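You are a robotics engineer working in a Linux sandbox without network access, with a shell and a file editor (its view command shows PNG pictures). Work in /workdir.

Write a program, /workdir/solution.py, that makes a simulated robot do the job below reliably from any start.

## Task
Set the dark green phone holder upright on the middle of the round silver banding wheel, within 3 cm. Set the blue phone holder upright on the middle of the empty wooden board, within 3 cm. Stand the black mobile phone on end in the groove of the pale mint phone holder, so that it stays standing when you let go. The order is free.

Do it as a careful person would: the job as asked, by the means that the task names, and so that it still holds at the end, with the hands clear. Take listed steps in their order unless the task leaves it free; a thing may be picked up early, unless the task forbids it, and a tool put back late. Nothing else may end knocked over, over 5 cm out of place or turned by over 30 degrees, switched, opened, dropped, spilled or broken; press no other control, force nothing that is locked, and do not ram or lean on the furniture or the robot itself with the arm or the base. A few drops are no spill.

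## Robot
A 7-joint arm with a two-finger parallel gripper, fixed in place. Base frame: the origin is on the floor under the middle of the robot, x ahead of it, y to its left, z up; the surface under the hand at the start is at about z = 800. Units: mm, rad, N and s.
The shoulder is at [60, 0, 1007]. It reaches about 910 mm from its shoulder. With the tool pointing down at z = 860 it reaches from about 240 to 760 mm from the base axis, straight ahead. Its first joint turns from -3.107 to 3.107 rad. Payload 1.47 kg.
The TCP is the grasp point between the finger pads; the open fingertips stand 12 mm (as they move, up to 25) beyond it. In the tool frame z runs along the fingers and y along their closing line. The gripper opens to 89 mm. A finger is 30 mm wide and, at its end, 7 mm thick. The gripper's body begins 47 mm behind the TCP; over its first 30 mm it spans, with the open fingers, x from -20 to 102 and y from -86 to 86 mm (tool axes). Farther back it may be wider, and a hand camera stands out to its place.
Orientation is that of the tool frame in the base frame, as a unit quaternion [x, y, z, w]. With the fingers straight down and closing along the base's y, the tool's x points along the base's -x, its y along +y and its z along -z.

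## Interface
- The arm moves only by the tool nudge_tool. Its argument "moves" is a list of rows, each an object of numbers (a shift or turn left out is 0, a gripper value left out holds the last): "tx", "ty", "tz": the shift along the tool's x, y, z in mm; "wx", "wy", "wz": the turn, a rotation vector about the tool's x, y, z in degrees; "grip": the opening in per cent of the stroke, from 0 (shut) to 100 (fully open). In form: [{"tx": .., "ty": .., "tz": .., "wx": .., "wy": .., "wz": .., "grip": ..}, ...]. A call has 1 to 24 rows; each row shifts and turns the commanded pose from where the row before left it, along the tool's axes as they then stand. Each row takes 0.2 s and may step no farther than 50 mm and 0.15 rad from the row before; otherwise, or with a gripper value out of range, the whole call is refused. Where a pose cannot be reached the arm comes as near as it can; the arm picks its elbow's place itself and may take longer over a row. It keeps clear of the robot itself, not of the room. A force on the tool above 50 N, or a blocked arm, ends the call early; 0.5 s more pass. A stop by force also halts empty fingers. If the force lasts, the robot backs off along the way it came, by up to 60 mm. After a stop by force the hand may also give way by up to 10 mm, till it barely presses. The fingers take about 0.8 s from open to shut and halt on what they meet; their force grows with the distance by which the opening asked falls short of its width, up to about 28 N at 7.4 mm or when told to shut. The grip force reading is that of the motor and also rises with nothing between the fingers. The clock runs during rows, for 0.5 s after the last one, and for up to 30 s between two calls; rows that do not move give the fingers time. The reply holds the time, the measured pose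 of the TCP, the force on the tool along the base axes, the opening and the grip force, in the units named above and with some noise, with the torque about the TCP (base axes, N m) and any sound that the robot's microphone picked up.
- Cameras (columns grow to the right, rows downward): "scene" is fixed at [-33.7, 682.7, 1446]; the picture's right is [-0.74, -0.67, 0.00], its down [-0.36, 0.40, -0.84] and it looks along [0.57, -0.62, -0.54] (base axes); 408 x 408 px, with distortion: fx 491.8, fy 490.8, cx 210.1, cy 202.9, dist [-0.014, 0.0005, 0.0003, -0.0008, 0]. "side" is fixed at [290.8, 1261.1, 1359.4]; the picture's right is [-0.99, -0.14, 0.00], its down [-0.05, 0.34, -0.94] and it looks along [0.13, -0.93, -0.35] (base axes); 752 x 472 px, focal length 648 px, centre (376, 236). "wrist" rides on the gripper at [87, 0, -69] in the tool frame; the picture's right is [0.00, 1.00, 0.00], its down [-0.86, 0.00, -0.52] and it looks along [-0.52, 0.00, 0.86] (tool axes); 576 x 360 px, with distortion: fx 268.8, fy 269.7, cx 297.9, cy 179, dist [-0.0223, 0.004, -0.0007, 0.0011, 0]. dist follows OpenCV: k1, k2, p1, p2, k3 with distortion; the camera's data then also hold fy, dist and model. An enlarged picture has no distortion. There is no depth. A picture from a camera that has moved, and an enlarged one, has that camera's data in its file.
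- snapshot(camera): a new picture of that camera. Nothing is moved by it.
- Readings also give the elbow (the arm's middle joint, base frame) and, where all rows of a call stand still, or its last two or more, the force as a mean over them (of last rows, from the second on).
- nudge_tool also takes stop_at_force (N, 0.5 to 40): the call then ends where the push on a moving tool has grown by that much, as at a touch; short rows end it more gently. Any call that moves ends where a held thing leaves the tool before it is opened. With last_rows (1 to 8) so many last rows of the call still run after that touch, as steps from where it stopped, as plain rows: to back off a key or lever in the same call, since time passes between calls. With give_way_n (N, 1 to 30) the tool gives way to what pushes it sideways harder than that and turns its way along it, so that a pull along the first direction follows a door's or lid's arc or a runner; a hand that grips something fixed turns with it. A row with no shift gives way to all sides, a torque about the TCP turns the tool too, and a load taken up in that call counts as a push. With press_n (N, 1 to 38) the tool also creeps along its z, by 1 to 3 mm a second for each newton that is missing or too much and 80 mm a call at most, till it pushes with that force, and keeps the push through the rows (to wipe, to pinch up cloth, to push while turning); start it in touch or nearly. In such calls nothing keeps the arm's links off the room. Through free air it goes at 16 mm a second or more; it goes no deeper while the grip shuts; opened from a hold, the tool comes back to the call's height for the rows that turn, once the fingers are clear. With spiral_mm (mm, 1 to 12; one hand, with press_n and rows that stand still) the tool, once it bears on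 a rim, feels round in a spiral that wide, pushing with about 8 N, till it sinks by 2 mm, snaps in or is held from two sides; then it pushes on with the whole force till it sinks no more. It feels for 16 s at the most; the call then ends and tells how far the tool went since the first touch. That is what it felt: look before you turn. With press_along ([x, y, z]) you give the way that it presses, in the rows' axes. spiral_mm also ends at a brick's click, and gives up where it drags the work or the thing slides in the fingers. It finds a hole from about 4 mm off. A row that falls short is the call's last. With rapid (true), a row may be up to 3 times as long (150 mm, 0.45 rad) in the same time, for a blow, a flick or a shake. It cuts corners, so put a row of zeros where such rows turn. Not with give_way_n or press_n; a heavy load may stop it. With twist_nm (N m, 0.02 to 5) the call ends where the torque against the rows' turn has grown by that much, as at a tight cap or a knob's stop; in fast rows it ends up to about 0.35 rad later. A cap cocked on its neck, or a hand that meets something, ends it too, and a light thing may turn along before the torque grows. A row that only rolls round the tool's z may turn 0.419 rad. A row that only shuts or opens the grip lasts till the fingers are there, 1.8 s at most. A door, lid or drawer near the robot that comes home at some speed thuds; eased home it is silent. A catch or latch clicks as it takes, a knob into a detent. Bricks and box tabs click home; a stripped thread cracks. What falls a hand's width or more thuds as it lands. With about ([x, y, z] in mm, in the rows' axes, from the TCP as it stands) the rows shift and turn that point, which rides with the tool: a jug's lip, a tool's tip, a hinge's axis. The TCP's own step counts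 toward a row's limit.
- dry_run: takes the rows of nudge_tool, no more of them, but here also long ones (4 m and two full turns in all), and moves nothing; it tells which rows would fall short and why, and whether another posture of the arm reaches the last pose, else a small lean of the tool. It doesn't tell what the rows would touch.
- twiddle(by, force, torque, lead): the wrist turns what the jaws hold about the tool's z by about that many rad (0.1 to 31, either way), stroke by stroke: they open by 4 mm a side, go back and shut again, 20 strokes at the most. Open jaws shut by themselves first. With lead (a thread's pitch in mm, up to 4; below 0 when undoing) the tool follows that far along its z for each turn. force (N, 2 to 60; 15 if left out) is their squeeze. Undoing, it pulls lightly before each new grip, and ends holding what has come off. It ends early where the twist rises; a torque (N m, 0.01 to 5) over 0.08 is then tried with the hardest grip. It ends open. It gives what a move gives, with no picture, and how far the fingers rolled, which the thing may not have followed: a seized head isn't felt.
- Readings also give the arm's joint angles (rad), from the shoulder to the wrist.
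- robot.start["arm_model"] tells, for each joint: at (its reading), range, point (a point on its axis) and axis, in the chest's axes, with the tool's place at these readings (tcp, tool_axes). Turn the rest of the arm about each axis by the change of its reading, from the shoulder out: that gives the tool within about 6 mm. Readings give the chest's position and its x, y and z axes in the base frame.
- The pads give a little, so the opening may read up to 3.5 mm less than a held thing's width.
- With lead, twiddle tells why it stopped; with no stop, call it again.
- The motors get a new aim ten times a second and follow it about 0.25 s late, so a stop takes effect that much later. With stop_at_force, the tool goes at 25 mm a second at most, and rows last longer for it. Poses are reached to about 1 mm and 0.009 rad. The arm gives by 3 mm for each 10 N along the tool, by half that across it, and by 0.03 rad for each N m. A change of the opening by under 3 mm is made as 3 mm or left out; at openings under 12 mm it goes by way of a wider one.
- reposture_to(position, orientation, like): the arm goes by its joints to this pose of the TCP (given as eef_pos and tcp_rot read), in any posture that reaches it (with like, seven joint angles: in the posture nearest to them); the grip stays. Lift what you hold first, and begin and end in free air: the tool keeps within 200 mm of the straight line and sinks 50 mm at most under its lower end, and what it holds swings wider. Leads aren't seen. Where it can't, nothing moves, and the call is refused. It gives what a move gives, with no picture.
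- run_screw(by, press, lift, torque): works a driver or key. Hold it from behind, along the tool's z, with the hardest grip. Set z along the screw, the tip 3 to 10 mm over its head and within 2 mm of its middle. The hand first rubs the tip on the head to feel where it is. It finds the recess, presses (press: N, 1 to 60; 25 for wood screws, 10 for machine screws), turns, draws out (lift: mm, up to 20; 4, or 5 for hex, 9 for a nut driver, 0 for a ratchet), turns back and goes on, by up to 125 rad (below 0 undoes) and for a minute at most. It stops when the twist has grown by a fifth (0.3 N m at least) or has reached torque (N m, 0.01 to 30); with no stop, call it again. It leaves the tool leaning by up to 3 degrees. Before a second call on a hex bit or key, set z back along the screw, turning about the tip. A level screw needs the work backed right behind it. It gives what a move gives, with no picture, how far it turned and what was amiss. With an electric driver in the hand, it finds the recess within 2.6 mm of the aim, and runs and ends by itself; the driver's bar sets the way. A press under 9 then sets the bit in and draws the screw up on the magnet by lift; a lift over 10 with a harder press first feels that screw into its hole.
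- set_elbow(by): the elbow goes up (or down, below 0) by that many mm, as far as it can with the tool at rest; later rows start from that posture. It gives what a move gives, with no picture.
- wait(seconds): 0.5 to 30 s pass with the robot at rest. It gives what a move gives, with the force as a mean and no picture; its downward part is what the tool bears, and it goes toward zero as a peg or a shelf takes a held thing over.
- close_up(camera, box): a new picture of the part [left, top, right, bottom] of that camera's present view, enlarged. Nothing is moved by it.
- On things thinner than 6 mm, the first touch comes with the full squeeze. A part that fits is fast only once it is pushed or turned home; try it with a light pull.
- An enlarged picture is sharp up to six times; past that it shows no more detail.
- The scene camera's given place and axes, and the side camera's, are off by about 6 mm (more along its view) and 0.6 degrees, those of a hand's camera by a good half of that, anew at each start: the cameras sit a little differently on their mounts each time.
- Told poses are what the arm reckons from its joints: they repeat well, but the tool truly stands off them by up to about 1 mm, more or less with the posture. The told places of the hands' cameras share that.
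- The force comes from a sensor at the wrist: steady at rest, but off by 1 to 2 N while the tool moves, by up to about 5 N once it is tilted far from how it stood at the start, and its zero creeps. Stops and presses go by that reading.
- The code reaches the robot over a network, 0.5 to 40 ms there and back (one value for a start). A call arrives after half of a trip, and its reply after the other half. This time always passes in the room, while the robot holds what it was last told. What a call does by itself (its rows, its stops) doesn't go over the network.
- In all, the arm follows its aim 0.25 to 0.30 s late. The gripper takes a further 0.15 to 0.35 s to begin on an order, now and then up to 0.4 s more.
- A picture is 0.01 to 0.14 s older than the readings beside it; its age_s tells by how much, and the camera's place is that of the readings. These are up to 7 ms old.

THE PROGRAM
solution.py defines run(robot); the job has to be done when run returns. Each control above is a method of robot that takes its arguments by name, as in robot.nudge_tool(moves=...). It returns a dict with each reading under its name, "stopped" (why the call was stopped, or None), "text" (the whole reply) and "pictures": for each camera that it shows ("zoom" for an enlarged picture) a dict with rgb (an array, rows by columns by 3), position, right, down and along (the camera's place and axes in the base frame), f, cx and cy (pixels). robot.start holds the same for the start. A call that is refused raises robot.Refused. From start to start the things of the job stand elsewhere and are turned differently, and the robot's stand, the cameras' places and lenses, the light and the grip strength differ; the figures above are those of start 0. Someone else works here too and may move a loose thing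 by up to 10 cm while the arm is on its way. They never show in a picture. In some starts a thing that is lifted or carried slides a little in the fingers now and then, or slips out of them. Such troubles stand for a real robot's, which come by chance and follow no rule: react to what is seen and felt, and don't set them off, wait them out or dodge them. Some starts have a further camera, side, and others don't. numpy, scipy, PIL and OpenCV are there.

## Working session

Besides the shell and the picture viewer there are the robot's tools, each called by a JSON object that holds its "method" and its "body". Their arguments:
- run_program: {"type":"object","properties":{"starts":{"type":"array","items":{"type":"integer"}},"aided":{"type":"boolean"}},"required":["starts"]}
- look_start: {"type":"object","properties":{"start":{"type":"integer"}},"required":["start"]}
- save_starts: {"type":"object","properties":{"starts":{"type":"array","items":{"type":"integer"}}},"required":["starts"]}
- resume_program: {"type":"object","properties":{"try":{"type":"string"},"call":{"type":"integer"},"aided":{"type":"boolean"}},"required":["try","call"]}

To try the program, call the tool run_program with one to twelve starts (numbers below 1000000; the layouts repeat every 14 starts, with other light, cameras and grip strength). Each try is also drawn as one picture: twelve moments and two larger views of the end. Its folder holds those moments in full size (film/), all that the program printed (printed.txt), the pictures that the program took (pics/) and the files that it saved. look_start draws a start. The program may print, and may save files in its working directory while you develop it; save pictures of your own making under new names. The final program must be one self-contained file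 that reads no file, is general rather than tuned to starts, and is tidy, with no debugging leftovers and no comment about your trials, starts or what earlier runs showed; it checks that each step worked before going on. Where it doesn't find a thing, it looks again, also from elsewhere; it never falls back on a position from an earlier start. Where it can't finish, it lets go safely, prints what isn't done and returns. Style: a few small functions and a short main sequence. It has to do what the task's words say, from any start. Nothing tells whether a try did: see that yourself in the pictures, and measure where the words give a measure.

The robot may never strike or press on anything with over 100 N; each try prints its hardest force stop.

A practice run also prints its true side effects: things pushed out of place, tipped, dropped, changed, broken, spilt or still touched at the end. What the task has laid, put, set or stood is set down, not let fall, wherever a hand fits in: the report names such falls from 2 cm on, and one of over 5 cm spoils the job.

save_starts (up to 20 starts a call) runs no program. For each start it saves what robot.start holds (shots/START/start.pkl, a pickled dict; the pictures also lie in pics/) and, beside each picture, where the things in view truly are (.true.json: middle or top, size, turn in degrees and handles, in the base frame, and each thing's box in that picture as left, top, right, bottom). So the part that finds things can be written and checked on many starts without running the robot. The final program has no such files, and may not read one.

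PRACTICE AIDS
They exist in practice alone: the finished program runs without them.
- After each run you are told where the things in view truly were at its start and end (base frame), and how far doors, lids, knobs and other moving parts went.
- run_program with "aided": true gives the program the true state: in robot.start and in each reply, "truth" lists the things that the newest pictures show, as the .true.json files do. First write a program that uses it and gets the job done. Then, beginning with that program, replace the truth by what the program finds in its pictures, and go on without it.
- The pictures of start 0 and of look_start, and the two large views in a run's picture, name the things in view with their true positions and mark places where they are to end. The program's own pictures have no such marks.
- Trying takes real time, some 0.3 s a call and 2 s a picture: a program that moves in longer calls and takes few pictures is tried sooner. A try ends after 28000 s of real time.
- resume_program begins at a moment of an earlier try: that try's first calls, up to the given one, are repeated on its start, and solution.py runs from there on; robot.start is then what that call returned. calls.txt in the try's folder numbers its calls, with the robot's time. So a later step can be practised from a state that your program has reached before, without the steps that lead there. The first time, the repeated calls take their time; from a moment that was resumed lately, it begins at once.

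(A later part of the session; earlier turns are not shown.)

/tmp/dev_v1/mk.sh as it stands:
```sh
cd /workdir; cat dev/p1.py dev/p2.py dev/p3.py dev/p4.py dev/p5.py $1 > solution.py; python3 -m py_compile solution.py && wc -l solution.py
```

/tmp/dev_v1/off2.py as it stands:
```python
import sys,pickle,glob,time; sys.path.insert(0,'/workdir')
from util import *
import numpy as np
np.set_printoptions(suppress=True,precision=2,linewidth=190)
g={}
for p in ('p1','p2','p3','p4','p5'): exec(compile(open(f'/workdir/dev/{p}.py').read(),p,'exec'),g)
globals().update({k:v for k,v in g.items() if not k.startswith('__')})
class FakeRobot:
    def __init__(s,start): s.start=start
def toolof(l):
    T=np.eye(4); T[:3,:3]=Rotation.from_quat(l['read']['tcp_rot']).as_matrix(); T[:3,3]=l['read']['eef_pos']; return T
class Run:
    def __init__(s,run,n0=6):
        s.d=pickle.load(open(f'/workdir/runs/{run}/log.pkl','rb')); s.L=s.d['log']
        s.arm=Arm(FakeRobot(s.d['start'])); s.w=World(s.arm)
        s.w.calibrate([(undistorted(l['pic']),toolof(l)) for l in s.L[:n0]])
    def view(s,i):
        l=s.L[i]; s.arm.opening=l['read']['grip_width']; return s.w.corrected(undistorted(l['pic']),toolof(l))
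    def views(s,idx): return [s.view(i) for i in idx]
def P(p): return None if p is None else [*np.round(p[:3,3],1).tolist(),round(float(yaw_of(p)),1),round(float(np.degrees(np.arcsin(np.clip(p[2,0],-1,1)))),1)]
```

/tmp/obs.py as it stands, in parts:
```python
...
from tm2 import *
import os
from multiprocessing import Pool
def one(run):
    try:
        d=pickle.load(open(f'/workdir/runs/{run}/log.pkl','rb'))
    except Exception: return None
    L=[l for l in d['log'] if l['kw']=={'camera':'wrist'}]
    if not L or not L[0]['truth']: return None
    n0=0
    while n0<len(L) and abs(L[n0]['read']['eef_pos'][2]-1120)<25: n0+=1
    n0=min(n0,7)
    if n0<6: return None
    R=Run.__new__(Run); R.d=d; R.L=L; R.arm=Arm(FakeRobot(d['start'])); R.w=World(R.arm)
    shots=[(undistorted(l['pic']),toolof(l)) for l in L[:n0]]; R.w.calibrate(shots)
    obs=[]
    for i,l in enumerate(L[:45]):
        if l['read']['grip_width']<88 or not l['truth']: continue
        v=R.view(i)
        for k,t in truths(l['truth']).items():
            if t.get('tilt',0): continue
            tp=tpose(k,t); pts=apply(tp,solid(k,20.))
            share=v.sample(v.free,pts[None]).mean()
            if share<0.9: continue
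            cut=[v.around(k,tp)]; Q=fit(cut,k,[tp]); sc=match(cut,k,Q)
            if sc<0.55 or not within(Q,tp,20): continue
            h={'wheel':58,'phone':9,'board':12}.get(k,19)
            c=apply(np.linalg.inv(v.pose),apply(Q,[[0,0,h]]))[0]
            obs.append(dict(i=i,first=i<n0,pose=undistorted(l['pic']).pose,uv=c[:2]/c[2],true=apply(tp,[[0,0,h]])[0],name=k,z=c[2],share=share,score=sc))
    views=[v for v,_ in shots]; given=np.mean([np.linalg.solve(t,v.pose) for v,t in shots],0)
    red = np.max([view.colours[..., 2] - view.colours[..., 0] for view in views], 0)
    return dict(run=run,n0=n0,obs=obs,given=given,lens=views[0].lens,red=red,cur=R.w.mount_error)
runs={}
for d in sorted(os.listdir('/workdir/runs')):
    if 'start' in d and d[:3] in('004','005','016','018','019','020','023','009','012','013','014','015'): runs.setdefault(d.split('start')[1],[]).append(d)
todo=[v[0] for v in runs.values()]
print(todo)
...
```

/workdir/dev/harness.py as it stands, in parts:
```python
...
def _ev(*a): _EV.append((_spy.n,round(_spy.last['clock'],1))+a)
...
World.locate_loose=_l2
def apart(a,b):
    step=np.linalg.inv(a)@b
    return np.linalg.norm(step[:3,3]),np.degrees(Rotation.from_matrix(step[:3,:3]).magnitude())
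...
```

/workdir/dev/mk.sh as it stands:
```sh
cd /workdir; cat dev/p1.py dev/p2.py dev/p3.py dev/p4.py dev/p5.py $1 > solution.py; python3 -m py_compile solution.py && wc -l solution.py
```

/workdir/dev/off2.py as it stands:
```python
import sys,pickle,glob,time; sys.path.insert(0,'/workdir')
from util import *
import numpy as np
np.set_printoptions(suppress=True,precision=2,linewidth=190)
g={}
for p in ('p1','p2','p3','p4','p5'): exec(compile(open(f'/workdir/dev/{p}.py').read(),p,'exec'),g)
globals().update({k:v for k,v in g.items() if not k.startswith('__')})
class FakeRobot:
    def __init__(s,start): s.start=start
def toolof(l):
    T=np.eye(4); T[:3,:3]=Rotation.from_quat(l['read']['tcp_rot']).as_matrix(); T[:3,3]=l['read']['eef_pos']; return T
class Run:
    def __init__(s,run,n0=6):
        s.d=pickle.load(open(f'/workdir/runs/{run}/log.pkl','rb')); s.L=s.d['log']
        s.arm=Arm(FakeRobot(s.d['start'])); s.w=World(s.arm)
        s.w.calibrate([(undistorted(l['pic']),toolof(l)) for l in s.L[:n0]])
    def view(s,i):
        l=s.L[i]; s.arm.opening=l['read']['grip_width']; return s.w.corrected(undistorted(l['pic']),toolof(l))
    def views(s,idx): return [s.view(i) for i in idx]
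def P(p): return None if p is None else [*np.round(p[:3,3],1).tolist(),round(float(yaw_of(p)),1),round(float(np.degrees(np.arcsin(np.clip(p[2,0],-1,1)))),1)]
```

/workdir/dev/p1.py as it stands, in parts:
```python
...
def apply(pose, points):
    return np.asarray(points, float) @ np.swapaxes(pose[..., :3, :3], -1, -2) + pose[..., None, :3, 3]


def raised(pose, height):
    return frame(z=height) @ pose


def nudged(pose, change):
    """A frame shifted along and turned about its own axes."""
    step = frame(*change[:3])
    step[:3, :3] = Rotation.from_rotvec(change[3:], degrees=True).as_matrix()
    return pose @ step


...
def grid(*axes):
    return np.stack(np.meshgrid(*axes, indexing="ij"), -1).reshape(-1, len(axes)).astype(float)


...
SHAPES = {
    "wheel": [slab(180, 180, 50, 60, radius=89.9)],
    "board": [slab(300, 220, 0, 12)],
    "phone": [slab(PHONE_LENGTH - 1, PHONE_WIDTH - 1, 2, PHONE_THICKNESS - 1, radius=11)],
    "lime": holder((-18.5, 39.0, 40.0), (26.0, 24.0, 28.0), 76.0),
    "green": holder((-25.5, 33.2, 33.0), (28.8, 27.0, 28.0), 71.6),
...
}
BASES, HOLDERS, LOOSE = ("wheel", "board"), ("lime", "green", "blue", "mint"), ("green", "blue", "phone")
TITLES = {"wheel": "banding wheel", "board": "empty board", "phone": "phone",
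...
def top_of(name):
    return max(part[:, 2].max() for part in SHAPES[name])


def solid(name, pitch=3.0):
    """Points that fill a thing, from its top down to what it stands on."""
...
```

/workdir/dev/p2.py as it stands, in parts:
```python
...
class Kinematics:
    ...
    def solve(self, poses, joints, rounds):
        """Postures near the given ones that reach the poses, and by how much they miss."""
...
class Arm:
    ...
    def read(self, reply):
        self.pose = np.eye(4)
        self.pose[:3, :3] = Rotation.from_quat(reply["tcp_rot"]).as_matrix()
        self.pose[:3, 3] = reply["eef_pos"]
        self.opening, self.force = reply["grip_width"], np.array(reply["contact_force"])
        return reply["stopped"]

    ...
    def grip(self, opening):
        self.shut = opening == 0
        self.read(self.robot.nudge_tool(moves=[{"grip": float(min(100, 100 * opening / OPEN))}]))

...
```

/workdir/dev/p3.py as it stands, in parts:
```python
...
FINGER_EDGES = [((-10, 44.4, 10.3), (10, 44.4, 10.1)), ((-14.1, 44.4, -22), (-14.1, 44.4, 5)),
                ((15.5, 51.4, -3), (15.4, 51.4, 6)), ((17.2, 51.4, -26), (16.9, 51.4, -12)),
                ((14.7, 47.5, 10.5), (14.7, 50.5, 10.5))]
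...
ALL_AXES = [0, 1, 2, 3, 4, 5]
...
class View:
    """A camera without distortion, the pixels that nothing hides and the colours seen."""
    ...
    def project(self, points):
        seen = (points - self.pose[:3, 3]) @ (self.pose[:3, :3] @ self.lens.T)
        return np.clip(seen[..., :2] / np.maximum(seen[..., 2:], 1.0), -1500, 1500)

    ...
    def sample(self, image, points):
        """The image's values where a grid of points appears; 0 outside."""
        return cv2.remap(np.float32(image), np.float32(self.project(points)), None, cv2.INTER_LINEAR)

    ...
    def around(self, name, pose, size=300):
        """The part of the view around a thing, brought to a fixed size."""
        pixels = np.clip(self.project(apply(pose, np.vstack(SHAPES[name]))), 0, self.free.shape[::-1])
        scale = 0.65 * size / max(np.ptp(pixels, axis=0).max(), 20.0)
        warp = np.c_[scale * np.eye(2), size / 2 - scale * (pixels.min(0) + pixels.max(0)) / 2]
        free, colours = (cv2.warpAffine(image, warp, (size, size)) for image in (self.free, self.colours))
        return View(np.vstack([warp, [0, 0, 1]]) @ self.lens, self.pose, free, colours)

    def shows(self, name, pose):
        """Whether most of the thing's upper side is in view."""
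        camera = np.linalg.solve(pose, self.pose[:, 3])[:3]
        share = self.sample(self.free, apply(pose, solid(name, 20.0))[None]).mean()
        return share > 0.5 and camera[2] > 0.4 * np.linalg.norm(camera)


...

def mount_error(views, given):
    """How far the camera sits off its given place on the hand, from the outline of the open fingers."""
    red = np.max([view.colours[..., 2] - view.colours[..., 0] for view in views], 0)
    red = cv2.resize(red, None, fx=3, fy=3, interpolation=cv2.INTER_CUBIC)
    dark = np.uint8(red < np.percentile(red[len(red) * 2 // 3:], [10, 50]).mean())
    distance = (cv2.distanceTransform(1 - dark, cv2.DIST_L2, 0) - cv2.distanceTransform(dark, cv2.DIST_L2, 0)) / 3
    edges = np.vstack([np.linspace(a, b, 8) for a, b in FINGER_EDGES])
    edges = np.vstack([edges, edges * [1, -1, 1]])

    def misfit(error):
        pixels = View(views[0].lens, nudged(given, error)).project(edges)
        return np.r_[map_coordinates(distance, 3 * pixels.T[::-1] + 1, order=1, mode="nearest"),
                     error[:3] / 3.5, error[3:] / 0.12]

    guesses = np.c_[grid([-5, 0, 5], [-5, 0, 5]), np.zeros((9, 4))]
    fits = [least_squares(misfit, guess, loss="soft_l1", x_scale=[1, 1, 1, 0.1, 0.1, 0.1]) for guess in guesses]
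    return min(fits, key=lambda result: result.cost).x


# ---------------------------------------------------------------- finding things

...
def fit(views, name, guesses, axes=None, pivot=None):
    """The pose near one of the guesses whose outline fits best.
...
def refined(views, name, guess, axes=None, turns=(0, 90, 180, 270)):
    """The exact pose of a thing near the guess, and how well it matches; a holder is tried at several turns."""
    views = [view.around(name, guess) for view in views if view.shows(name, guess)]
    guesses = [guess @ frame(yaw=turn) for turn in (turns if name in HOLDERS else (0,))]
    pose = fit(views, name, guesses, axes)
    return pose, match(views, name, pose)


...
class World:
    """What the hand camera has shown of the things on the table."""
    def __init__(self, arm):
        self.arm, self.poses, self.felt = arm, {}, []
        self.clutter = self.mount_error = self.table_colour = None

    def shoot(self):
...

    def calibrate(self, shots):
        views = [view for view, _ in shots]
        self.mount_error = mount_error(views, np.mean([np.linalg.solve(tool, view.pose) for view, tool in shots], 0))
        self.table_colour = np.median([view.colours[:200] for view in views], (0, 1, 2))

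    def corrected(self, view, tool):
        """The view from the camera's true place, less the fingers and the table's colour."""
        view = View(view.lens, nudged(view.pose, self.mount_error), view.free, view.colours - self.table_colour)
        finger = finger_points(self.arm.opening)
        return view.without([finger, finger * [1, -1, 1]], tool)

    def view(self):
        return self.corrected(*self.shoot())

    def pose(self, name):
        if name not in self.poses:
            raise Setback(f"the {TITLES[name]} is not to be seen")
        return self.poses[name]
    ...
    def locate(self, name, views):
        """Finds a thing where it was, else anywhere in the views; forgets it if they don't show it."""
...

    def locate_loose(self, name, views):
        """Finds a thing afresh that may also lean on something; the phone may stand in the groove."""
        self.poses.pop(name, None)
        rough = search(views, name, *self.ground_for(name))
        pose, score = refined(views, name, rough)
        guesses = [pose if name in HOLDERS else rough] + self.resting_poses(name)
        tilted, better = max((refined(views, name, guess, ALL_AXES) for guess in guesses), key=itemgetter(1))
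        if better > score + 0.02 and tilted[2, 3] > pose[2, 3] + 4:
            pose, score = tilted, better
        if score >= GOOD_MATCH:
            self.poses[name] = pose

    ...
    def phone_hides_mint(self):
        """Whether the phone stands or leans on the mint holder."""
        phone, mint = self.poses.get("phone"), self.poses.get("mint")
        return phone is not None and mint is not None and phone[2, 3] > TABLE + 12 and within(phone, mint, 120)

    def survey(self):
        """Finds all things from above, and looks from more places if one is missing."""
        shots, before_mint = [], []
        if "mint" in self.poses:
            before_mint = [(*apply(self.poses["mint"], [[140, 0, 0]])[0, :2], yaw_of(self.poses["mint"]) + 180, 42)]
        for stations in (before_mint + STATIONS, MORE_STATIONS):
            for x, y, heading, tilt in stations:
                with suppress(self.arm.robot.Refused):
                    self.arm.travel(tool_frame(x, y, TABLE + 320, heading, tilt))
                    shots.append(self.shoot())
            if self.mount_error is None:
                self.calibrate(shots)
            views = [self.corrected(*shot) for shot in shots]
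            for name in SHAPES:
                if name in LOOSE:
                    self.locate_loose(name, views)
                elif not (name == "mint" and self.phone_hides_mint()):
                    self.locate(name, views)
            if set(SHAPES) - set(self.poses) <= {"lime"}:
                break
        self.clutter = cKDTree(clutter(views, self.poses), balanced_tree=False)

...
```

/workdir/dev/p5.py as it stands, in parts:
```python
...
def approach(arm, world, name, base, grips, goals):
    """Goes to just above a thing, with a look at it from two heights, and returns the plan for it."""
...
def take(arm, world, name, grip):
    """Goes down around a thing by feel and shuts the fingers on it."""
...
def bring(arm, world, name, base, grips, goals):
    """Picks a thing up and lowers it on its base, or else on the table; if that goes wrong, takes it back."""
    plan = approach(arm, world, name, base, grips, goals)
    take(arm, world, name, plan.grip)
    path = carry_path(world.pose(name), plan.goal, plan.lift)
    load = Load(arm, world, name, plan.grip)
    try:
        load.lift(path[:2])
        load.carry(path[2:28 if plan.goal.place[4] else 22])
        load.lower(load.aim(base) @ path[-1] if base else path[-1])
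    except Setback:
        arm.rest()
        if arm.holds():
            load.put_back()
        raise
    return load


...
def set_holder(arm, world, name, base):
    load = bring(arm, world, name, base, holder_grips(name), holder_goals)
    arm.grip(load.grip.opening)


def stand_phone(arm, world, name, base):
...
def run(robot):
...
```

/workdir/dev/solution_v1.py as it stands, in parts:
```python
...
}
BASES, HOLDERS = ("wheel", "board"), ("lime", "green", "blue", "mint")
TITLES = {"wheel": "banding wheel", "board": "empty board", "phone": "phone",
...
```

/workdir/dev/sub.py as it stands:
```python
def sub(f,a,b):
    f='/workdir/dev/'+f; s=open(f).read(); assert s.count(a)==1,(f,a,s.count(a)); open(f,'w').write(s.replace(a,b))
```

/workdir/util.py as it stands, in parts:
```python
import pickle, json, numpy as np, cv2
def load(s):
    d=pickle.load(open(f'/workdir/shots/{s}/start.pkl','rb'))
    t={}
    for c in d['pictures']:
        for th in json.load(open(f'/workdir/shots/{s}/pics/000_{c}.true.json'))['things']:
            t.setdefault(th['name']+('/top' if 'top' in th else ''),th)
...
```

```bash
cd /workdir; python3 - <<'EOF'
s=open('/tmp/obs.py').read()
s=s.replace("def one(run):","""LAY={}
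for sname in os.listdir('/workdir/shots'):
    for f in glob.glob(f'/workdir/shots/{sname}/pics/*.true.json'):
        for th in json.load(open(f))['things']:
            if 'centre' in th: LAY.setdefault(int(sname)%14,{}).setdefault(th['name'],th)
def one(run):""").replace("import os","import os,json")
s=s.replace("    if not L or not L[0]['truth']: return None\n","""    if not L: return None
    if not L[0]['truth']:
        lay=LAY[int(run.split('start')[1])%14]; held=False
        for l in L:
            held|=l['read']['grip_width']<88
            l['truth']=[t for n,t in lay.items() if not held or n in('ware board','banding wheel base','lime green phone holder')]
""")
s=s.replace("d[:3] in('004','005','016','018','019','020','023','009','012','013','014','015')","d[:3] in('008','010','011','016','017','018','019','020','021','023')")
s=s.replace("todo=[v[0] for v in runs.values()]","todo=[([x for x in v if x[:3] in('016','018','019','020','023')] or v[::-1])[0] for v in runs.values()]")
open('/tmp/obs.py','w').write(s)
EOF
time python3 /tmp/obs.py | tail -1
```

```text
[('008_start14', 24), ('008_start15', 20), ('008_start16', 32), ('008_start17', 23), ('018_start18', 53), ('011_start19', 40), ('008_start20', 33), ('008_start21', 47), ('008_start22', 28), ('008_start23', 21), ('021_start24', 24), ('017_start25', 23), ('010_start0', 34), ('016_start1', 40), ('016_start2', 45), ('010_start3', 30), ('016_start4', 59), ('019_start5', 44), ('016_start6', 54), ('020_start10', 55), ('018_start12', 46), ('016_start13', 26), ('016_start9', 48), ('017_start216', 34), ('017_start222', 33), ('017_start227', 25), ('017_start231', 30), ('017_start243', 19), ('017_start245', 34), ('017_start248', 27), ('017_start251', 29), ('017_start257', 20), ('021_start264', 32), ('017_start274',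 27), ('019_start7', 42), ('019_start8', 73), ('020_start26', 50), ('021_start235', 23), ('021_start238', 24), ('021_start244', 35), ('021_start261', 23), ('021_start273', 30), ('021_start277', 23), ('023_start1001', 58), ('023_start1010', 57)]
real	2m22.725s
user	4m21.358s
sys	0m2.126s
```

```bash
cd /workdir; cat > /tmp/cal.py <<'EOF'
import sys; sys.path.insert(0,'/workdir/dev')
from off2 import *
res=pickle.load(open('/tmp/obs.pkl','rb'))
edges = np.vstack([np.linspace(a, b, 8) for a, b in FINGER_EDGES]); edges = np.vstack([edges, edges * [1, -1, 1]])
def dist(r):
    red = cv2.resize(r['red'], None, fx=3, fy=3, interpolation=cv2.INTER_CUBIC)
    dark = np.uint8(red < np.percentile(red[len(red) * 2 // 3:], [10, 50]).mean())
    return (cv2.distanceTransform(1 - dark, cv2.DIST_L2, 0) - cv2.distanceTransform(dark, cv2.DIST_L2, 0)) / 3
def soft(x): return np.sign(x)*np.sqrt(2*(np.sqrt(1+x**2)-1))
def fingers(r,e):
    pixels = View(r['lens'], nudged(r['given'], e)).project(edges)
    return map_coordinates(r['D'], 3 * pixels.T[::-1] + 1, order=1, mode="nearest")
def spot(o,e):
    T=nudged(o['pose'],e); d=T[:3,:3]@np.r_[o['uv'],1]; return (T[:3,3]+d*(o['true'][2]-T[2,3])/d[2])[:2]
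def quad(r,sr,fw=1):
    f=lambda e: np.r_[fw*soft(fingers(r,e)),e[:3]/3.5,e[3:]/sr]
    guesses = np.c_[grid([-5, 0, 5], [-5, 0, 5]), np.zeros((9, 4))]
    return min((least_squares(f,g_,x_scale=[1,1,1,.1,.1,.1]) for g_ in guesses),key=lambda x:x.cost).x
def ba(r,e0,sr,fw,ow=1,names=None):
    O=[o for o in r['obs'] if o['first'] and o['share']>0.97 and (names is None or o['name'] in names)]
    G={}
    for o in O: G.setdefault(o['name'],[]).append(o)
    def f(e):
        out=[]
        for os_ in G.values():
            S=np.array([spot(o,e) for o in os_]); out+=list((S-S.mean(0)).ravel())
        return np.r_[fw*soft(fingers(r,e)),e[:3]/3.5,e[3:]/sr,soft(ow*np.array(out))]
    return least_squares(f,e0,x_scale=[1,1,1,.1,.1,.1]).x
def score(r,e):
    E=np.array([np.linalg.norm(spot(o,e)-o['true'][:2]) for o in r['obs']]); z=np.array([o['z'] for o in r['obs']])
    ok=np.array([o['name']!='lime' for o in r['obs']])&(E<15)
    near=ok&(z<260); far=ok&(z>=260)
    return (np.sqrt(np.mean(E[near]**2)) if near.any() else np.nan),np.sqrt(np.mean(E[far]**2))
T={}
for r in res:
    r['D']=dist(r); q=quad(r,0.12)
    opts={'cur':r['cur'],'q.12':q,'q.05':quad(r,0.05),'q.02':quad(r,0.02),'ba.35/.5':ba(r,q,0.35,0.5),'ba.35/.25':ba(r,q,0.35,0.25),'ba.2/.5':ba(r,q,0.2,0.5),'ba.2/.3':ba(r,q,0.2,0.3)}
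    for k,e in opts.items(): T.setdefault(k,[]).append(score(r,e))
    print(f"{r['run']:14s}",' '.join(f"{T[k][-1][0]:4.1f}/{T[k][-1][1]:3.1f}" for k in opts),r['cur'][3:],opts['ba.35/.25'][3:],flush=True)
for k,v in T.items(): v=np.array(v); print(k,'near mean/max',np.nanmean(v[:,0]).round(2),np.nanmax(v[:,0]).round(2),'far',v[:,1].mean().round(2),v[:,1].max().round(2))
EOF
time python3 /tmp/cal.py
```

```text
008_start14     2.0/4.5  4.8/6.1  5.2/6.5  1.1/4.3  4.3/5.6  2.4/1.9  2.1/2.2  2.8/2.2 [ 0.01  0.73 -0.02] [0.25 0.2  0.  ]
008_start15     1.3/2.4  1.3/2.3  1.4/1.9  1.5/2.1  1.1/1.4  1.1/1.5  1.1/1.4  1.1/1.4 [-0.08  0.25  0.04] [-0.31 -0.08  0.06]
008_start16     1.0/2.1  1.1/2.0  1.0/2.3  0.9/2.4  0.9/1.9  0.9/1.8  0.9/1.7  0.8/1.6 [-0.03 -0.01 -0.18] [-0.25 -0.   -0.29]
008_start17     0.8/2.3  0.5/2.4  0.9/2.5  1.0/2.6  0.5/2.1  0.7/2.2  0.6/2.3  0.8/2.3 [-0.04  0.35  0.29] [0.08 0.06 0.3 ]
018_start18     1.4/2.4  0.7/3.9  1.2/2.7  1.5/2.5  2.1/1.7  2.6/1.2  2.3/1.5  2.7/1.4 [-0.01  0.06 -0.05] [-0.24  0.11 -0.01]
011_start19     0.9/2.0  0.9/1.0  0.9/1.7  0.9/1.8  1.0/0.9  0.9/0.8  0.9/1.0  1.0/0.9 [ 0.1   0.02 -0.15] [-0.07  0.2  -0.17]
008_start20     1.7/2.5  1.7/2.6  1.4/2.0  1.5/2.0  1.0/1.5  0.7/1.4  0.9/1.5  0.8/1.5 [ 0.11 -0.11  0.18] [-0.1   0.17  0.18]
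008_start21     9.6/5.4  9.5/6.1  9.5/5.8  9.5/5.3  9.5/5.9  9.6/5.9  9.6/5.9  9.6/5.9 [-0.04  0.13  0.08] [-0.02  0.06  0.04]
008_start22     1.1/3.1  1.1/3.8  0.9/3.4  0.8/3.1  1.1/2.5  1.0/2.4  1.0/2.6  1.0/2.5 [ 0.14  0.42 -0.06] [ 0.21  0.25 -0.14]
008_start23     1.2/2.1  1.1/1.8  1.1/2.4  1.1/2.4  1.1/1.8  1.0/1.9  1.0/1.8  1.0/1.9 [-0.05  0.02 -0.3 ] [-0.15  0.07 -0.22]
021_start24     0.4/3.0  0.7/2.5  0.7/3.0  0.8/3.1  0.4/1.8  0.4/1.8  0.4/1.8  0.4/1.8 [-0.02  0.8  -0.05] [-0.14  0.34  0.12]
017_start25     1.9/2.3  2.0/3.2  2.0/2.4  1.9/2.4  1.9/2.3  1.9/2.0  1.9/2.3  1.9/2.1 [-0.02  0.   -0.03] [-0.1   0.01 -0.02]
010_start0      1.0/2.5  1.3/3.0  1.1/3.0  1.1/3.0  1.2/2.4  1.0/1.6  1.1/2.0  1.0/1.7 [-0.19  0.05  0.03] [-0.25 -0.27  0.16]
016_start1      0.9/1.8  0.8/1.3  0.6/2.4  0.6/2.6  0.8/1.3  0.8/1.4  0.8/1.3  0.9/1.4 [-0.3   0.04  0.25] [-0.3  0.2  0.1]
016_start2      0.5/2.9  0.6/3.1  0.6/2.9  0.5/2.6  0.8/1.7  0.8/1.8  0.8/1.5  0.8/1.6 [ 0.01 -0.09  0.  ] [-0.21  0.16  0.02]
010_start3      0.3/1.9  0.8/2.1  0.5/2.3  0.5/2.1  0.8/2.0  0.7/1.9  0.8/2.0  0.7/1.9 [-0.01 -0.02 -0.17] [-0.12  0.2  -0.2 ]
016_start4      1.9/1.5  1.9/1.3  2.0/1.7  2.0/1.8  1.9/1.4  1.7/1.6  1.9/1.4  1.8/1.6 [-0.01 -0.35  0.07] [ 0.05 -0.13  0.1 ]
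019_start5      0.5/3.2  0.5/2.4  0.4/2.5  0.4/2.8  0.7/1.0  0.7/1.1  0.6/1.1  0.6/1.1 [ 0.02 -0.17  0.51] [-0.07  0.36  0.31]
016_start6      0.4/3.7  0.5/3.7  0.5/3.6  0.5/3.4  0.7/2.0  0.9/1.5  0.8/1.8  1.0/1.8 [ 0.06  0.04 -0.05] [-0.31 -0.23 -0.08]
020_start10     0.7/2.8  0.9/2.2  0.9/2.7  0.9/3.0  0.7/1.3  0.7/1.2  0.7/1.3  0.7/1.2 [ 0.11 -0.    0.16] [0.11 0.31 0.18]
018_start12     0.8/1.8  0.4/2.1  0.6/1.6  0.5/2.2  0.8/0.9  1.0/0.8  0.8/0.9  0.8/0.9 [-0.08 -0.06  0.39] [-0.09  0.21  0.36]
016_start13     1.5/2.1  1.6/2.3  1.4/2.0  1.5/2.0  1.3/1.8  1.2/1.6  1.4/1.8  1.2/1.6 [-0.07  0.08  0.14] [-0.16  0.29 -0.21]
016_start9      1.3/4.0  1.7/4.0  1.1/3.4  1.1/3.3  0.9/3.0  0.7/2.5  0.9/3.2  0.7/2.5 [-0.03  0.29 -0.01] [0.11 0.11 0.03]
017_start216    1.0/1.9  0.7/2.7  1.0/3.1  1.2/3.6  0.9/1.6  1.0/1.7  0.9/1.7  1.0/1.7 [-0.03  0.56  0.13] [-0.08  0.4   0.05]
017_start222    1.2/2.2  1.2/2.0  1.3/2.0  1.2/2.1  1.2/1.8  1.2/1.6  1.2/1.8  1.2/1.7 [ 0.04 -0.05 -0.  ] [0.14 0.06 0.11]
017_start227    0.6/2.1  0.7/1.7  0.6/2.1  0.8/2.2  0.7/1.6  0.8/1.3  0.8/1.6  0.7/1.3 [ 0.04 -0.01  0.24] [-0.22  0.12  0.18]
017_start231    2.2/3.6  2.1/3.4  2.2/3.7  2.1/3.7  2.0/3.0  2.0/2.9  2.1/3.1  2.0/3.0 [-0.04  0.07 -0.04] [ 0.13  0.17 -0.03]
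017_start243    1.5/1.1  1.3/3.3  1.4/2.0  1.4/1.8  1.4/2.9  1.6/1.0  1.5/1.1  1.6/1.0 [ 0.21 -0.07 -0.02] [ 0.24  0.01 -0.02]
017_start245    0.7/3.4  1.0/3.0  1.0/2.1  1.1/1.9  1.0/2.9  1.0/2.6  1.0/2.7  1.0/2.5 [-0.23  0.29  0.01] [0.02 0.21 0.  ]
017_start248    1.5/2.4  1.9/3.5  1.6/2.7  1.6/2.8  1.4/2.0  1.2/1.7  1.4/2.1  1.3/1.8 [ 0.01 -0.09  0.03] [ 0.11 -0.33  0.19]
017_start251    2.1/2.9  2.0/1.6  2.0/1.6  2.0/1.7  1.6/1.2  0.9/1.0  1.0/0.9  1.4/1.0 [ 0.03 -0.4   0.59] [0.01 0.19 0.21]
017_start257    0.7/1.5  0.6/2.1  1.0/1.4  0.9/1.5  0.6/2.2  0.6/1.8  0.7/1.9  0.6/1.7 [-0.12 -0.09  0.21] [-0.31  0.16  0.21]
021_start264    0.9/2.7  1.6/4.3  1.1/2.9  1.0/3.0  0.2/1.5  0.3/1.4  0.4/1.6  0.3/1.6 [-0.05  0.    0.06] [-0.26  0.18  0.07]
017_start274    0.9/2.9  1.0/4.2  0.8/3.5  0.8/3.3  0.9/2.6  1.0/2.1  0.9/2.5  1.0/2.2 [-0.1   0.01 -0.06] [-0.25 -0.06 -0.1 ]
019_start7      1.2/2.3  1.4/1.5  1.5/1.4  1.5/1.5  1.3/1.8  1.3/1.7  1.3/1.7  1.3/1.7 [ 0.06 -0.35 -0.03] [ 0.07 -0.24  0.05]
019_start8      1.2/2.3  0.9/2.0  1.3/2.5  1.5/2.6  0.8/2.0  0.7/1.9  0.7/1.9  0.7/2.0 [-0.05 -0.07 -0.21] [-0.33 -0.06 -0.06]
020_start26     1.5/4.5  1.1/3.5  2.4/4.3  1.0/3.0  0.7/1.8  0.6/1.5  0.8/2.0  0.6/1.6 [-0.81 -0.01  0.12] [-0.2   0.2   0.26]
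021_start235    1.3/2.9  1.4/5.8  3.0/5.4  1.4/5.6  1.3/3.7  1.4/3.4  1.2/3.7  1.3/3.4 [-0.01  0.    0.24] [0.09 0.18 0.01]
021_start238    2.3/3.1  1.9/1.5  2.0/1.8  2.3/4.6  1.8/1.6  1.8/2.0  1.8/1.8  1.8/1.9 [-0.29  0.04 -0.06] [ 0.01  0.29 -0.03]
021_start244    1.0/2.2  1.1/2.3  1.2/2.7  1.2/2.6  1.4/1.7  1.4/1.6  1.3/1.8  1.4/1.7 [0.   0.03 0.19] [0.22 0.09 0.07]
021_start261    1.4/1.7  0.9/1.6  1.2/1.3  1.2/1.3  1.0/1.3  1.1/1.1  1.0/1.2  1.2/1.1 [-0.08  0.1   0.  ] [-0.12 -0.05  0.05]
021_start273    0.8/2.1  1.0/2.7  2.1/2.8  0.9/1.9  0.9/2.4  0.9/2.4  0.9/2.5  0.9/2.4 [ 0.11  0.08 -0.1 ] [ 0.06  0.18 -0.1 ]
021_start277    2.9/2.8  2.4/4.0  3.7/4.5  4.5/4.9  2.8/2.4  2.7/2.0  2.7/2.5  2.7/2.2 [-0.01  0.23  0.28] [-0.14 -0.18  0.3 ]
023_start1001   3.3/8.7  2.0/2.4  2.1/3.0  2.0/3.0  1.8/1.9  1.8/2.0  1.8/1.9  1.7/2.0 [-0.03  1.4   0.1 ] [ 0.24 -0.05  0.31]
023_start1010   1.1/2.0  1.7/2.6  1.1/2.0  2.3/4.3  1.1/1.7  1.1/2.0  1.1/1.8  1.1/2.1 [-0.01 -0.52 -0.02] [-0.08 -0.09  0.03]
cur near mean/max 1.43 9.6 far 2.75 8.71
q.12 near mean/max 1.48 9.55 far 2.82 6.08
q.05 near mean/max 1.58 9.51 far 2.74 6.47
q.02 near mean/max 1.47 9.54 far 2.79 5.63
ba.35/.5 near mean/max 1.38 9.53 far 2.08 5.9
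ba.35/.25 near mean/max 1.33 9.55 far 1.83 5.89
ba.2/.5 near mean/max 1.33 9.56 far 1.96 5.87
ba.2/.3 near mean/max 1.35 9.57 far 1.88 5.87
real	1m13.262s
user	1m13.806s
sys	0m0.393s
```

```bash
cd /workdir; python3 - <<'EOF'
s=open('/tmp/cal.py').read()
i=s.index("T={}")
s=s[:i]+'''
def ba2(r,sr,fw,share=0.97,use=True,ow=1,st=3.5):
    O=[o for o in r['obs'] if o['first'] and o['share']>share and use]
    G={}
    for o in O: G.setdefault(o['name'],[]).append(o)
    G=[(np.array([o['pose'] for o in v]),np.array([np.r_[o['uv'],1] for o in v]),v[0]['true'][2]) for v in G.values()]
    def f(e):
        out=[]; N=nudged(np.eye(4),e)
        for poses,rays,z in G:
            T=poses@N; d=(T[:,:3,:3]@rays[...,None])[...,0]; S=(T[:,:3,3]+d*((z-T[:,2,3])/d[:,2])[:,None])[:,:2]
            out+=list((S-S.mean(0)).ravel())
        return np.r_[fw*np.arcsinh(fingers(r,e)),e[:3]/st,e[3:]/sr,ow*np.arcsinh(np.array(out))]
    guesses = np.c_[grid([-5, 0, 5], [-5, 0, 5]), np.zeros((9, 4))]
    return min((least_squares(f,g_,x_scale=[1,1,1,.1,.1,.1]) for g_ in guesses),key=lambda x:x.cost).x
T={}
res=[r for r in res if r['run']!='008_start21']
def one(r):
    r['D']=cv2.GaussianBlur(dist(r),(0,0),2)
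    opts={'cur':r['cur'],'f.35/.25':ba2(r,.35,.25,use=False),'f.25/.25':ba2(r,.25,.25,use=False),'b.35/.25':ba2(r,.35,.25),'b.25/.25':ba2(r,.25,.25),'b.25/.25/.9':ba2(r,.25,.25,0.89),'b.25/.15':ba2(r,.25,.15),'b.25/.4':ba2(r,.25,.4)}
    return r['run'],{k:score(r,e) for k,e in opts.items()}
from multiprocessing import Pool
with Pool(2) as p:
    for run,o in p.imap(one,res):
        for k,v in o.items(): T.setdefault(k,[]).append(v)
        if max(max(v) for v in list(o.values())[1:])>3.5: print(f"{run:14s}",' '.join(f"{v[0]:4.1f}/{v[1]:3.1f}" for v in o.values()),flush=True)
for k,v in T.items(): v=np.array(v); print(k,'near mean/max',np.nanmean(v[:,0]).round(2),np.nanmax(v[:,0]).round(2),'far',v[:,1].mean().round(2),v[:,1].max().round(2))
'''
open('/tmp/cal2.py','w').write(s)
EOF
time python3 /tmp/cal2.py
```

```text
008_start14     2.0/4.5  5.8/6.3  4.8/4.6  2.3/1.8  2.2/1.8  2.1/1.8  2.5/1.9  2.2/1.7
017_start231    2.2/3.6  2.2/3.7  2.1/3.6  2.0/2.9  2.0/2.9  2.0/2.9  2.0/2.9  2.0/2.9
021_start277    2.9/2.8  4.1/1.7  2.7/2.6  2.5/2.1  2.5/2.1  2.5/2.1  2.7/1.7  2.7/2.3
023_start1010   1.1/2.0  3.5/3.7  1.3/2.6  1.1/1.9  1.1/1.9  1.1/1.7  1.2/2.1  1.1/1.7
cur near mean/max 1.25 3.27 far 2.69 8.71
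f.35/.25 near mean/max 1.37 5.81 far 2.46 6.33
f.25/.25 near mean/max 1.31 4.78 far 2.47 4.64
b.35/.25 near mean/max 1.13 2.62 far 1.73 3.28
b.25/.25 near mean/max 1.13 2.55 far 1.74 3.24
b.25/.25/.9 near mean/max 1.11 2.54 far 1.67 2.94
b.25/.15 near mean/max 1.14 2.66 far 1.72 3.22
b.25/.4 near mean/max 1.14 2.66 far 1.74 3.17
real	1m2.479s
user	2m1.996s
sys	0m0.496s
```

```bash
cd /workdir/dev; cp p3.py /tmp/p3_before.py; cp p5.py /tmp/p5_before.py; cp p1.py /tmp/p1_before.py; python3 - <<'EOF'
from sub import sub
s=open('p3.py').read()
a=s.index("def mount_error(views, given):"); b=s.index("# ---------------------------------------------------------------- finding things")
sub('p3.py',s[a:b],'''def finger_distance(views):
    """For each third of a pixel: how far it lies outside of what is dark in all views, which is the fingers."""
    red = np.max([view.colours[..., 2] - view.colours[..., 0] for view in views], 0)
    red = cv2.resize(red, None, fx=3, fy=3, interpolation=cv2.INTER_CUBIC)
    dark = np.uint8(red < np.percentile(red[len(red) * 2 // 3:], [10, 50]).mean())
    distance = cv2.distanceTransform(1 - dark, cv2.DIST_L2, 0) - cv2.distanceTransform(dark, cv2.DIST_L2, 0)
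    return cv2.GaussianBlur(distance / 3, (0, 0), 2)


def scatter(sightings, error):
    """How far apart the sightings of one thing land if the camera has this error."""
    cameras, rays, heights = map(np.array, zip(*sightings))
    cameras = nudged(cameras, error)
    rays = (cameras[:, :3, :3] @ rays[..., None])[..., 0]
    spots = cameras[:, :3, 3] + rays * ((heights - cameras[:, 2, 3]) / rays[:, 2])[:, None]
    return (spots - spots.mean(0)).ravel()


def mount_error(shots, things):
    """How far the camera sits off its given place: the open fingers fit, and each thing's sightings agree."""
    lens, given = shots[0][0].lens, np.mean([np.linalg.solve(tool, view.pose) for view, tool in shots], 0)
    distance = finger_distance([view for view, _ in shots])
    edges = np.vstack([np.linspace(a, b, 8) for a, b in FINGER_EDGES])
    edges = np.vstack([edges, edges * [1, -1, 1]])

    def misfit(error):
        pixels = View(lens, nudged(given, error)).project(edges)
        outline = map_coordinates(distance, 3 * pixels.T[::-1] + 1, order=1, mode="nearest")
        return np.concatenate([error[:3] / 3.5, error[3:] / 0.25, np.arcsinh(outline) / 4,
                               *(np.arcsinh(scatter(sightings, error)) for sightings in things if sightings)])

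    guesses = np.c_[grid([-5, 0, 5], [-5, 0, 5]), np.zeros((9, 4))]
    fits = [least_squares(misfit, guess, x_scale=[1, 1, 1, 0.1, 0.1, 0.1]) for guess in guesses]
    return min(fits, key=lambda result: result.cost).x


''')
sub('p3.py','''    def shows(self, name, pose):
        """Whether most of the thing's upper side is in view."""
        camera = np.linalg.solve(pose, self.pose[:, 3])[:3]
        share = self.sample(self.free, apply(pose, solid(name, 20.0))[None]).mean()
        return share > 0.5 and camera[2] > 0.4 * np.linalg.norm(camera)''','''    def shows(self, name, pose, least=0.5):
        """Whether more than this share of the thing is in view, from its upper side."""
        camera = np.linalg.solve(pose, self.pose[:, 3])[:3]
        share = self.sample(self.free, apply(pose, solid(name, 20.0))[None]).mean()
        return share > least and camera[2] > 0.4 * np.linalg.norm(camera)''')
sub('p3.py','''        self.arm, self.poses, self.felt = arm, {}, []
''','''        self.arm, self.poses, self.felt = arm, {}, []
        self.askew = set()  # things that may no longer lie flat
''')
sub('p3.py','''    def calibrate(self, shots):
        views = [view for view, _ in shots]
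        self.mount_error = mount_error(views, np.mean([np.linalg.solve(tool, view.pose) for view, tool in shots], 0))
        self.table_colour = np.median([view.colours[:200] for view in views], (0, 1, 2))
''','''    def calibrate(self, shots):
        """Finds the table's colour and the camera's true place, first by the fingers and then by the things too."""
        self.table_colour = np.median([view.colours[:200] for view, _ in shots], (0, 1, 2))
        self.mount_error = mount_error(shots, [])
        self.locate_all([self.corrected(*shot) for shot in shots])
        self.mount_error = mount_error(shots, [list(self.sightings(name, shots)) for name in self.poses])
        self.poses.clear()

    def sightings(self, name, shots):
        """For each shot of the whole thing: the camera's given pose, its ray to the thing's top, and that height."""
        pose = self.poses[name]
        for given, tool in shots:
            view = self.corrected(given, tool)
            if view.shows(name, pose, 0.9):
                top = raised(fit([view.around(name, pose)], name, [pose]), top_of(name))[:, 3]
                yield given.pose, np.linalg.solve(view.pose, top)[:3], top[2]
''')
sub('p3.py','''    def locate_loose(self, name, views):
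        """Finds a thing afresh that may also lean on something; the phone may stand in the groove."""''','''    def locate_askew(self, name, views):
        """Finds a thing afresh that may also lean on something; the phone may stand in the groove."""''')
sub('p3.py','''    def survey(self):
''','''    def locate_all(self, views):
        for name in SHAPES:
            if name in self.askew:
                self.locate_askew(name, views)
            elif not (name == "mint" and self.phone_hides_mint()):
                self.locate(name, views)

    def survey(self):
''')
sub('p3.py','''            for name in SHAPES:
                if name in LOOSE:
                    self.locate_loose(name, views)
                elif not (name == "mint" and self.phone_hides_mint()):
                    self.locate(name, views)
            if set(''','''            self.locate_all(views)
            if set(''')
sub('p1.py','''BASES, HOLDERS, LOOSE = ("wheel", "board"), ("lime", "green", "blue", "mint"), ("green", "blue", "phone")''','''BASES, HOLDERS = ("wheel", "board"), ("lime", "green", "blue", "mint")''')
sub('p5.py','''    plan = approach(arm, world, name, base, grips, goals)
    take(''','''    world.askew.add(name)
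    plan = approach(arm, world, name, base, grips, goals)
    take(''')
sub('p5.py','''    arm.grip(load.grip.opening)
''','''    arm.grip(load.grip.opening)
    world.askew.remove(name)
''')
s=open('harness.py').read().replace('locate_loose','locate_askew')
s=s.replace("def apart(a,b):","""_cal=World.calibrate
def _c3(s,shots):
    t=_time.process_time(); _cal(s,shots); _ev('MOUNT',np.round(s.mount_error,2).tolist(),'cpu',round(_time.process_time()-t,1))
World.calibrate=_c3
def apart(a,b):""")
open('harness.py','w').write(s)
EOF
cd /workdir; grep -n "LOOSE\|locate_loose" dev/p[1-5].py; awk 'length>120' dev/p[1-5].py; cat > /tmp/t.py <<'EOF'
import sys; sys.path.insert(0,'/workdir/dev')
from off2 import *
for run,name in (('023_start1001','green'),('023_start1010','blue')):
    t=time.time(); R=Run(run,7); print(run,R.w.mount_error,round(time.time()-t,1))
    S=[];cur=[]
    for i,l in enumerate(R.L+[None]):
        if l and abs(l['read']['eef_pos'][2]-1120)<6: cur.append(i)
        else:
            if len(cur)>=6: S.append(cur)
            cur=[]
    for s in S:
        V=R.views(s); R.w.poses.pop(name,None); t=time.time(); R.w.locate_all(V); t=time.time()-t
        pose=R.w.poses[name]; sc=refined(V,name,pose)[1]; tl,b=refined(V,name,pose,ALL_AXES)
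        print('  ',round(t,1),{k:P(v)[:2] for k,v in R.w.poses.items() if k in('wheel','board')},P(pose),round(sc,2),P(tl),round(b,2))
EOF
python3 /tmp/t.py
```

```text
023_start1001 [ 5.61 -0.88 -0.72  0.25 -0.02  0.28] 6.9
   4.2 {'wheel': [638.7, -170.9], 'board': [324.5, -94.0]} [698.1, 41.2, 800.0, -24.8, 0.0] 0.79 [697.8, 41.3, 800.0, -25.0, -1.6] 0.79
   2.7 {'wheel': [638.5, -170.9], 'board': [324.7, -93.4]} [637.2, -173.4, 860.0, -23.4, 0.0] 0.82 [637.5, -173.0, 857.3, -23.7, -1.6] 0.82
   3.2 {'wheel': [638.5, -170.8], 'board': [325.0, -93.8]} [639.1, -174.8, 860.0, -24.3, 0.0] 0.81 [639.2, -174.8, 857.5, -24.6, -1.6] 0.81
023_start1010 [-4.15  3.74 -5.13  0.06 -0.05  0.14] 6.6
   4.7 {'wheel': [641.1, -120.7], 'board': [317.1, 60.1]} [696.9, 248.8, 800.0, 3.6, 0.0] 0.92 [697.0, 248.6, 801.2, 3.4, 1.3] 0.91
   5.2 {'wheel': [641.3, -120.5], 'board': [316.8, 60.5]} [696.8, 248.8, 800.0, 3.8, 0.0] 0.91 [696.9, 248.9, 801.3, 3.7, 1.6] 0.9
   4.2 {'wheel': [641.0, -120.7], 'board': [317.0, 60.4]} [320.8, 57.9, 812.0, -116.3, 0.0] 0.75 [321.1, 57.3, 811.7, -116.4, 2.4] 0.78
   6.9 {'wheel': [641.5, -120.6], 'board': [316.8, 60.3]} [320.8, 57.9, 812.0, -116.4, 0.0] 0.76 [319.4, 57.5, 809.2, -116.5, 3.0] 0.78
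   4.8 {'wheel': [641.2, -120.6], 'board': [317.2, 60.4]} [318.6, 60.0, 812.0, -115.4, 0.0] 0.76 [317.5, 59.6, 809.5, -115.4, 2.9] 0.79
```

```bash
cd /workdir; sh dev/mk.sh dev/harness.py
```

```text
1129 solution.py
```

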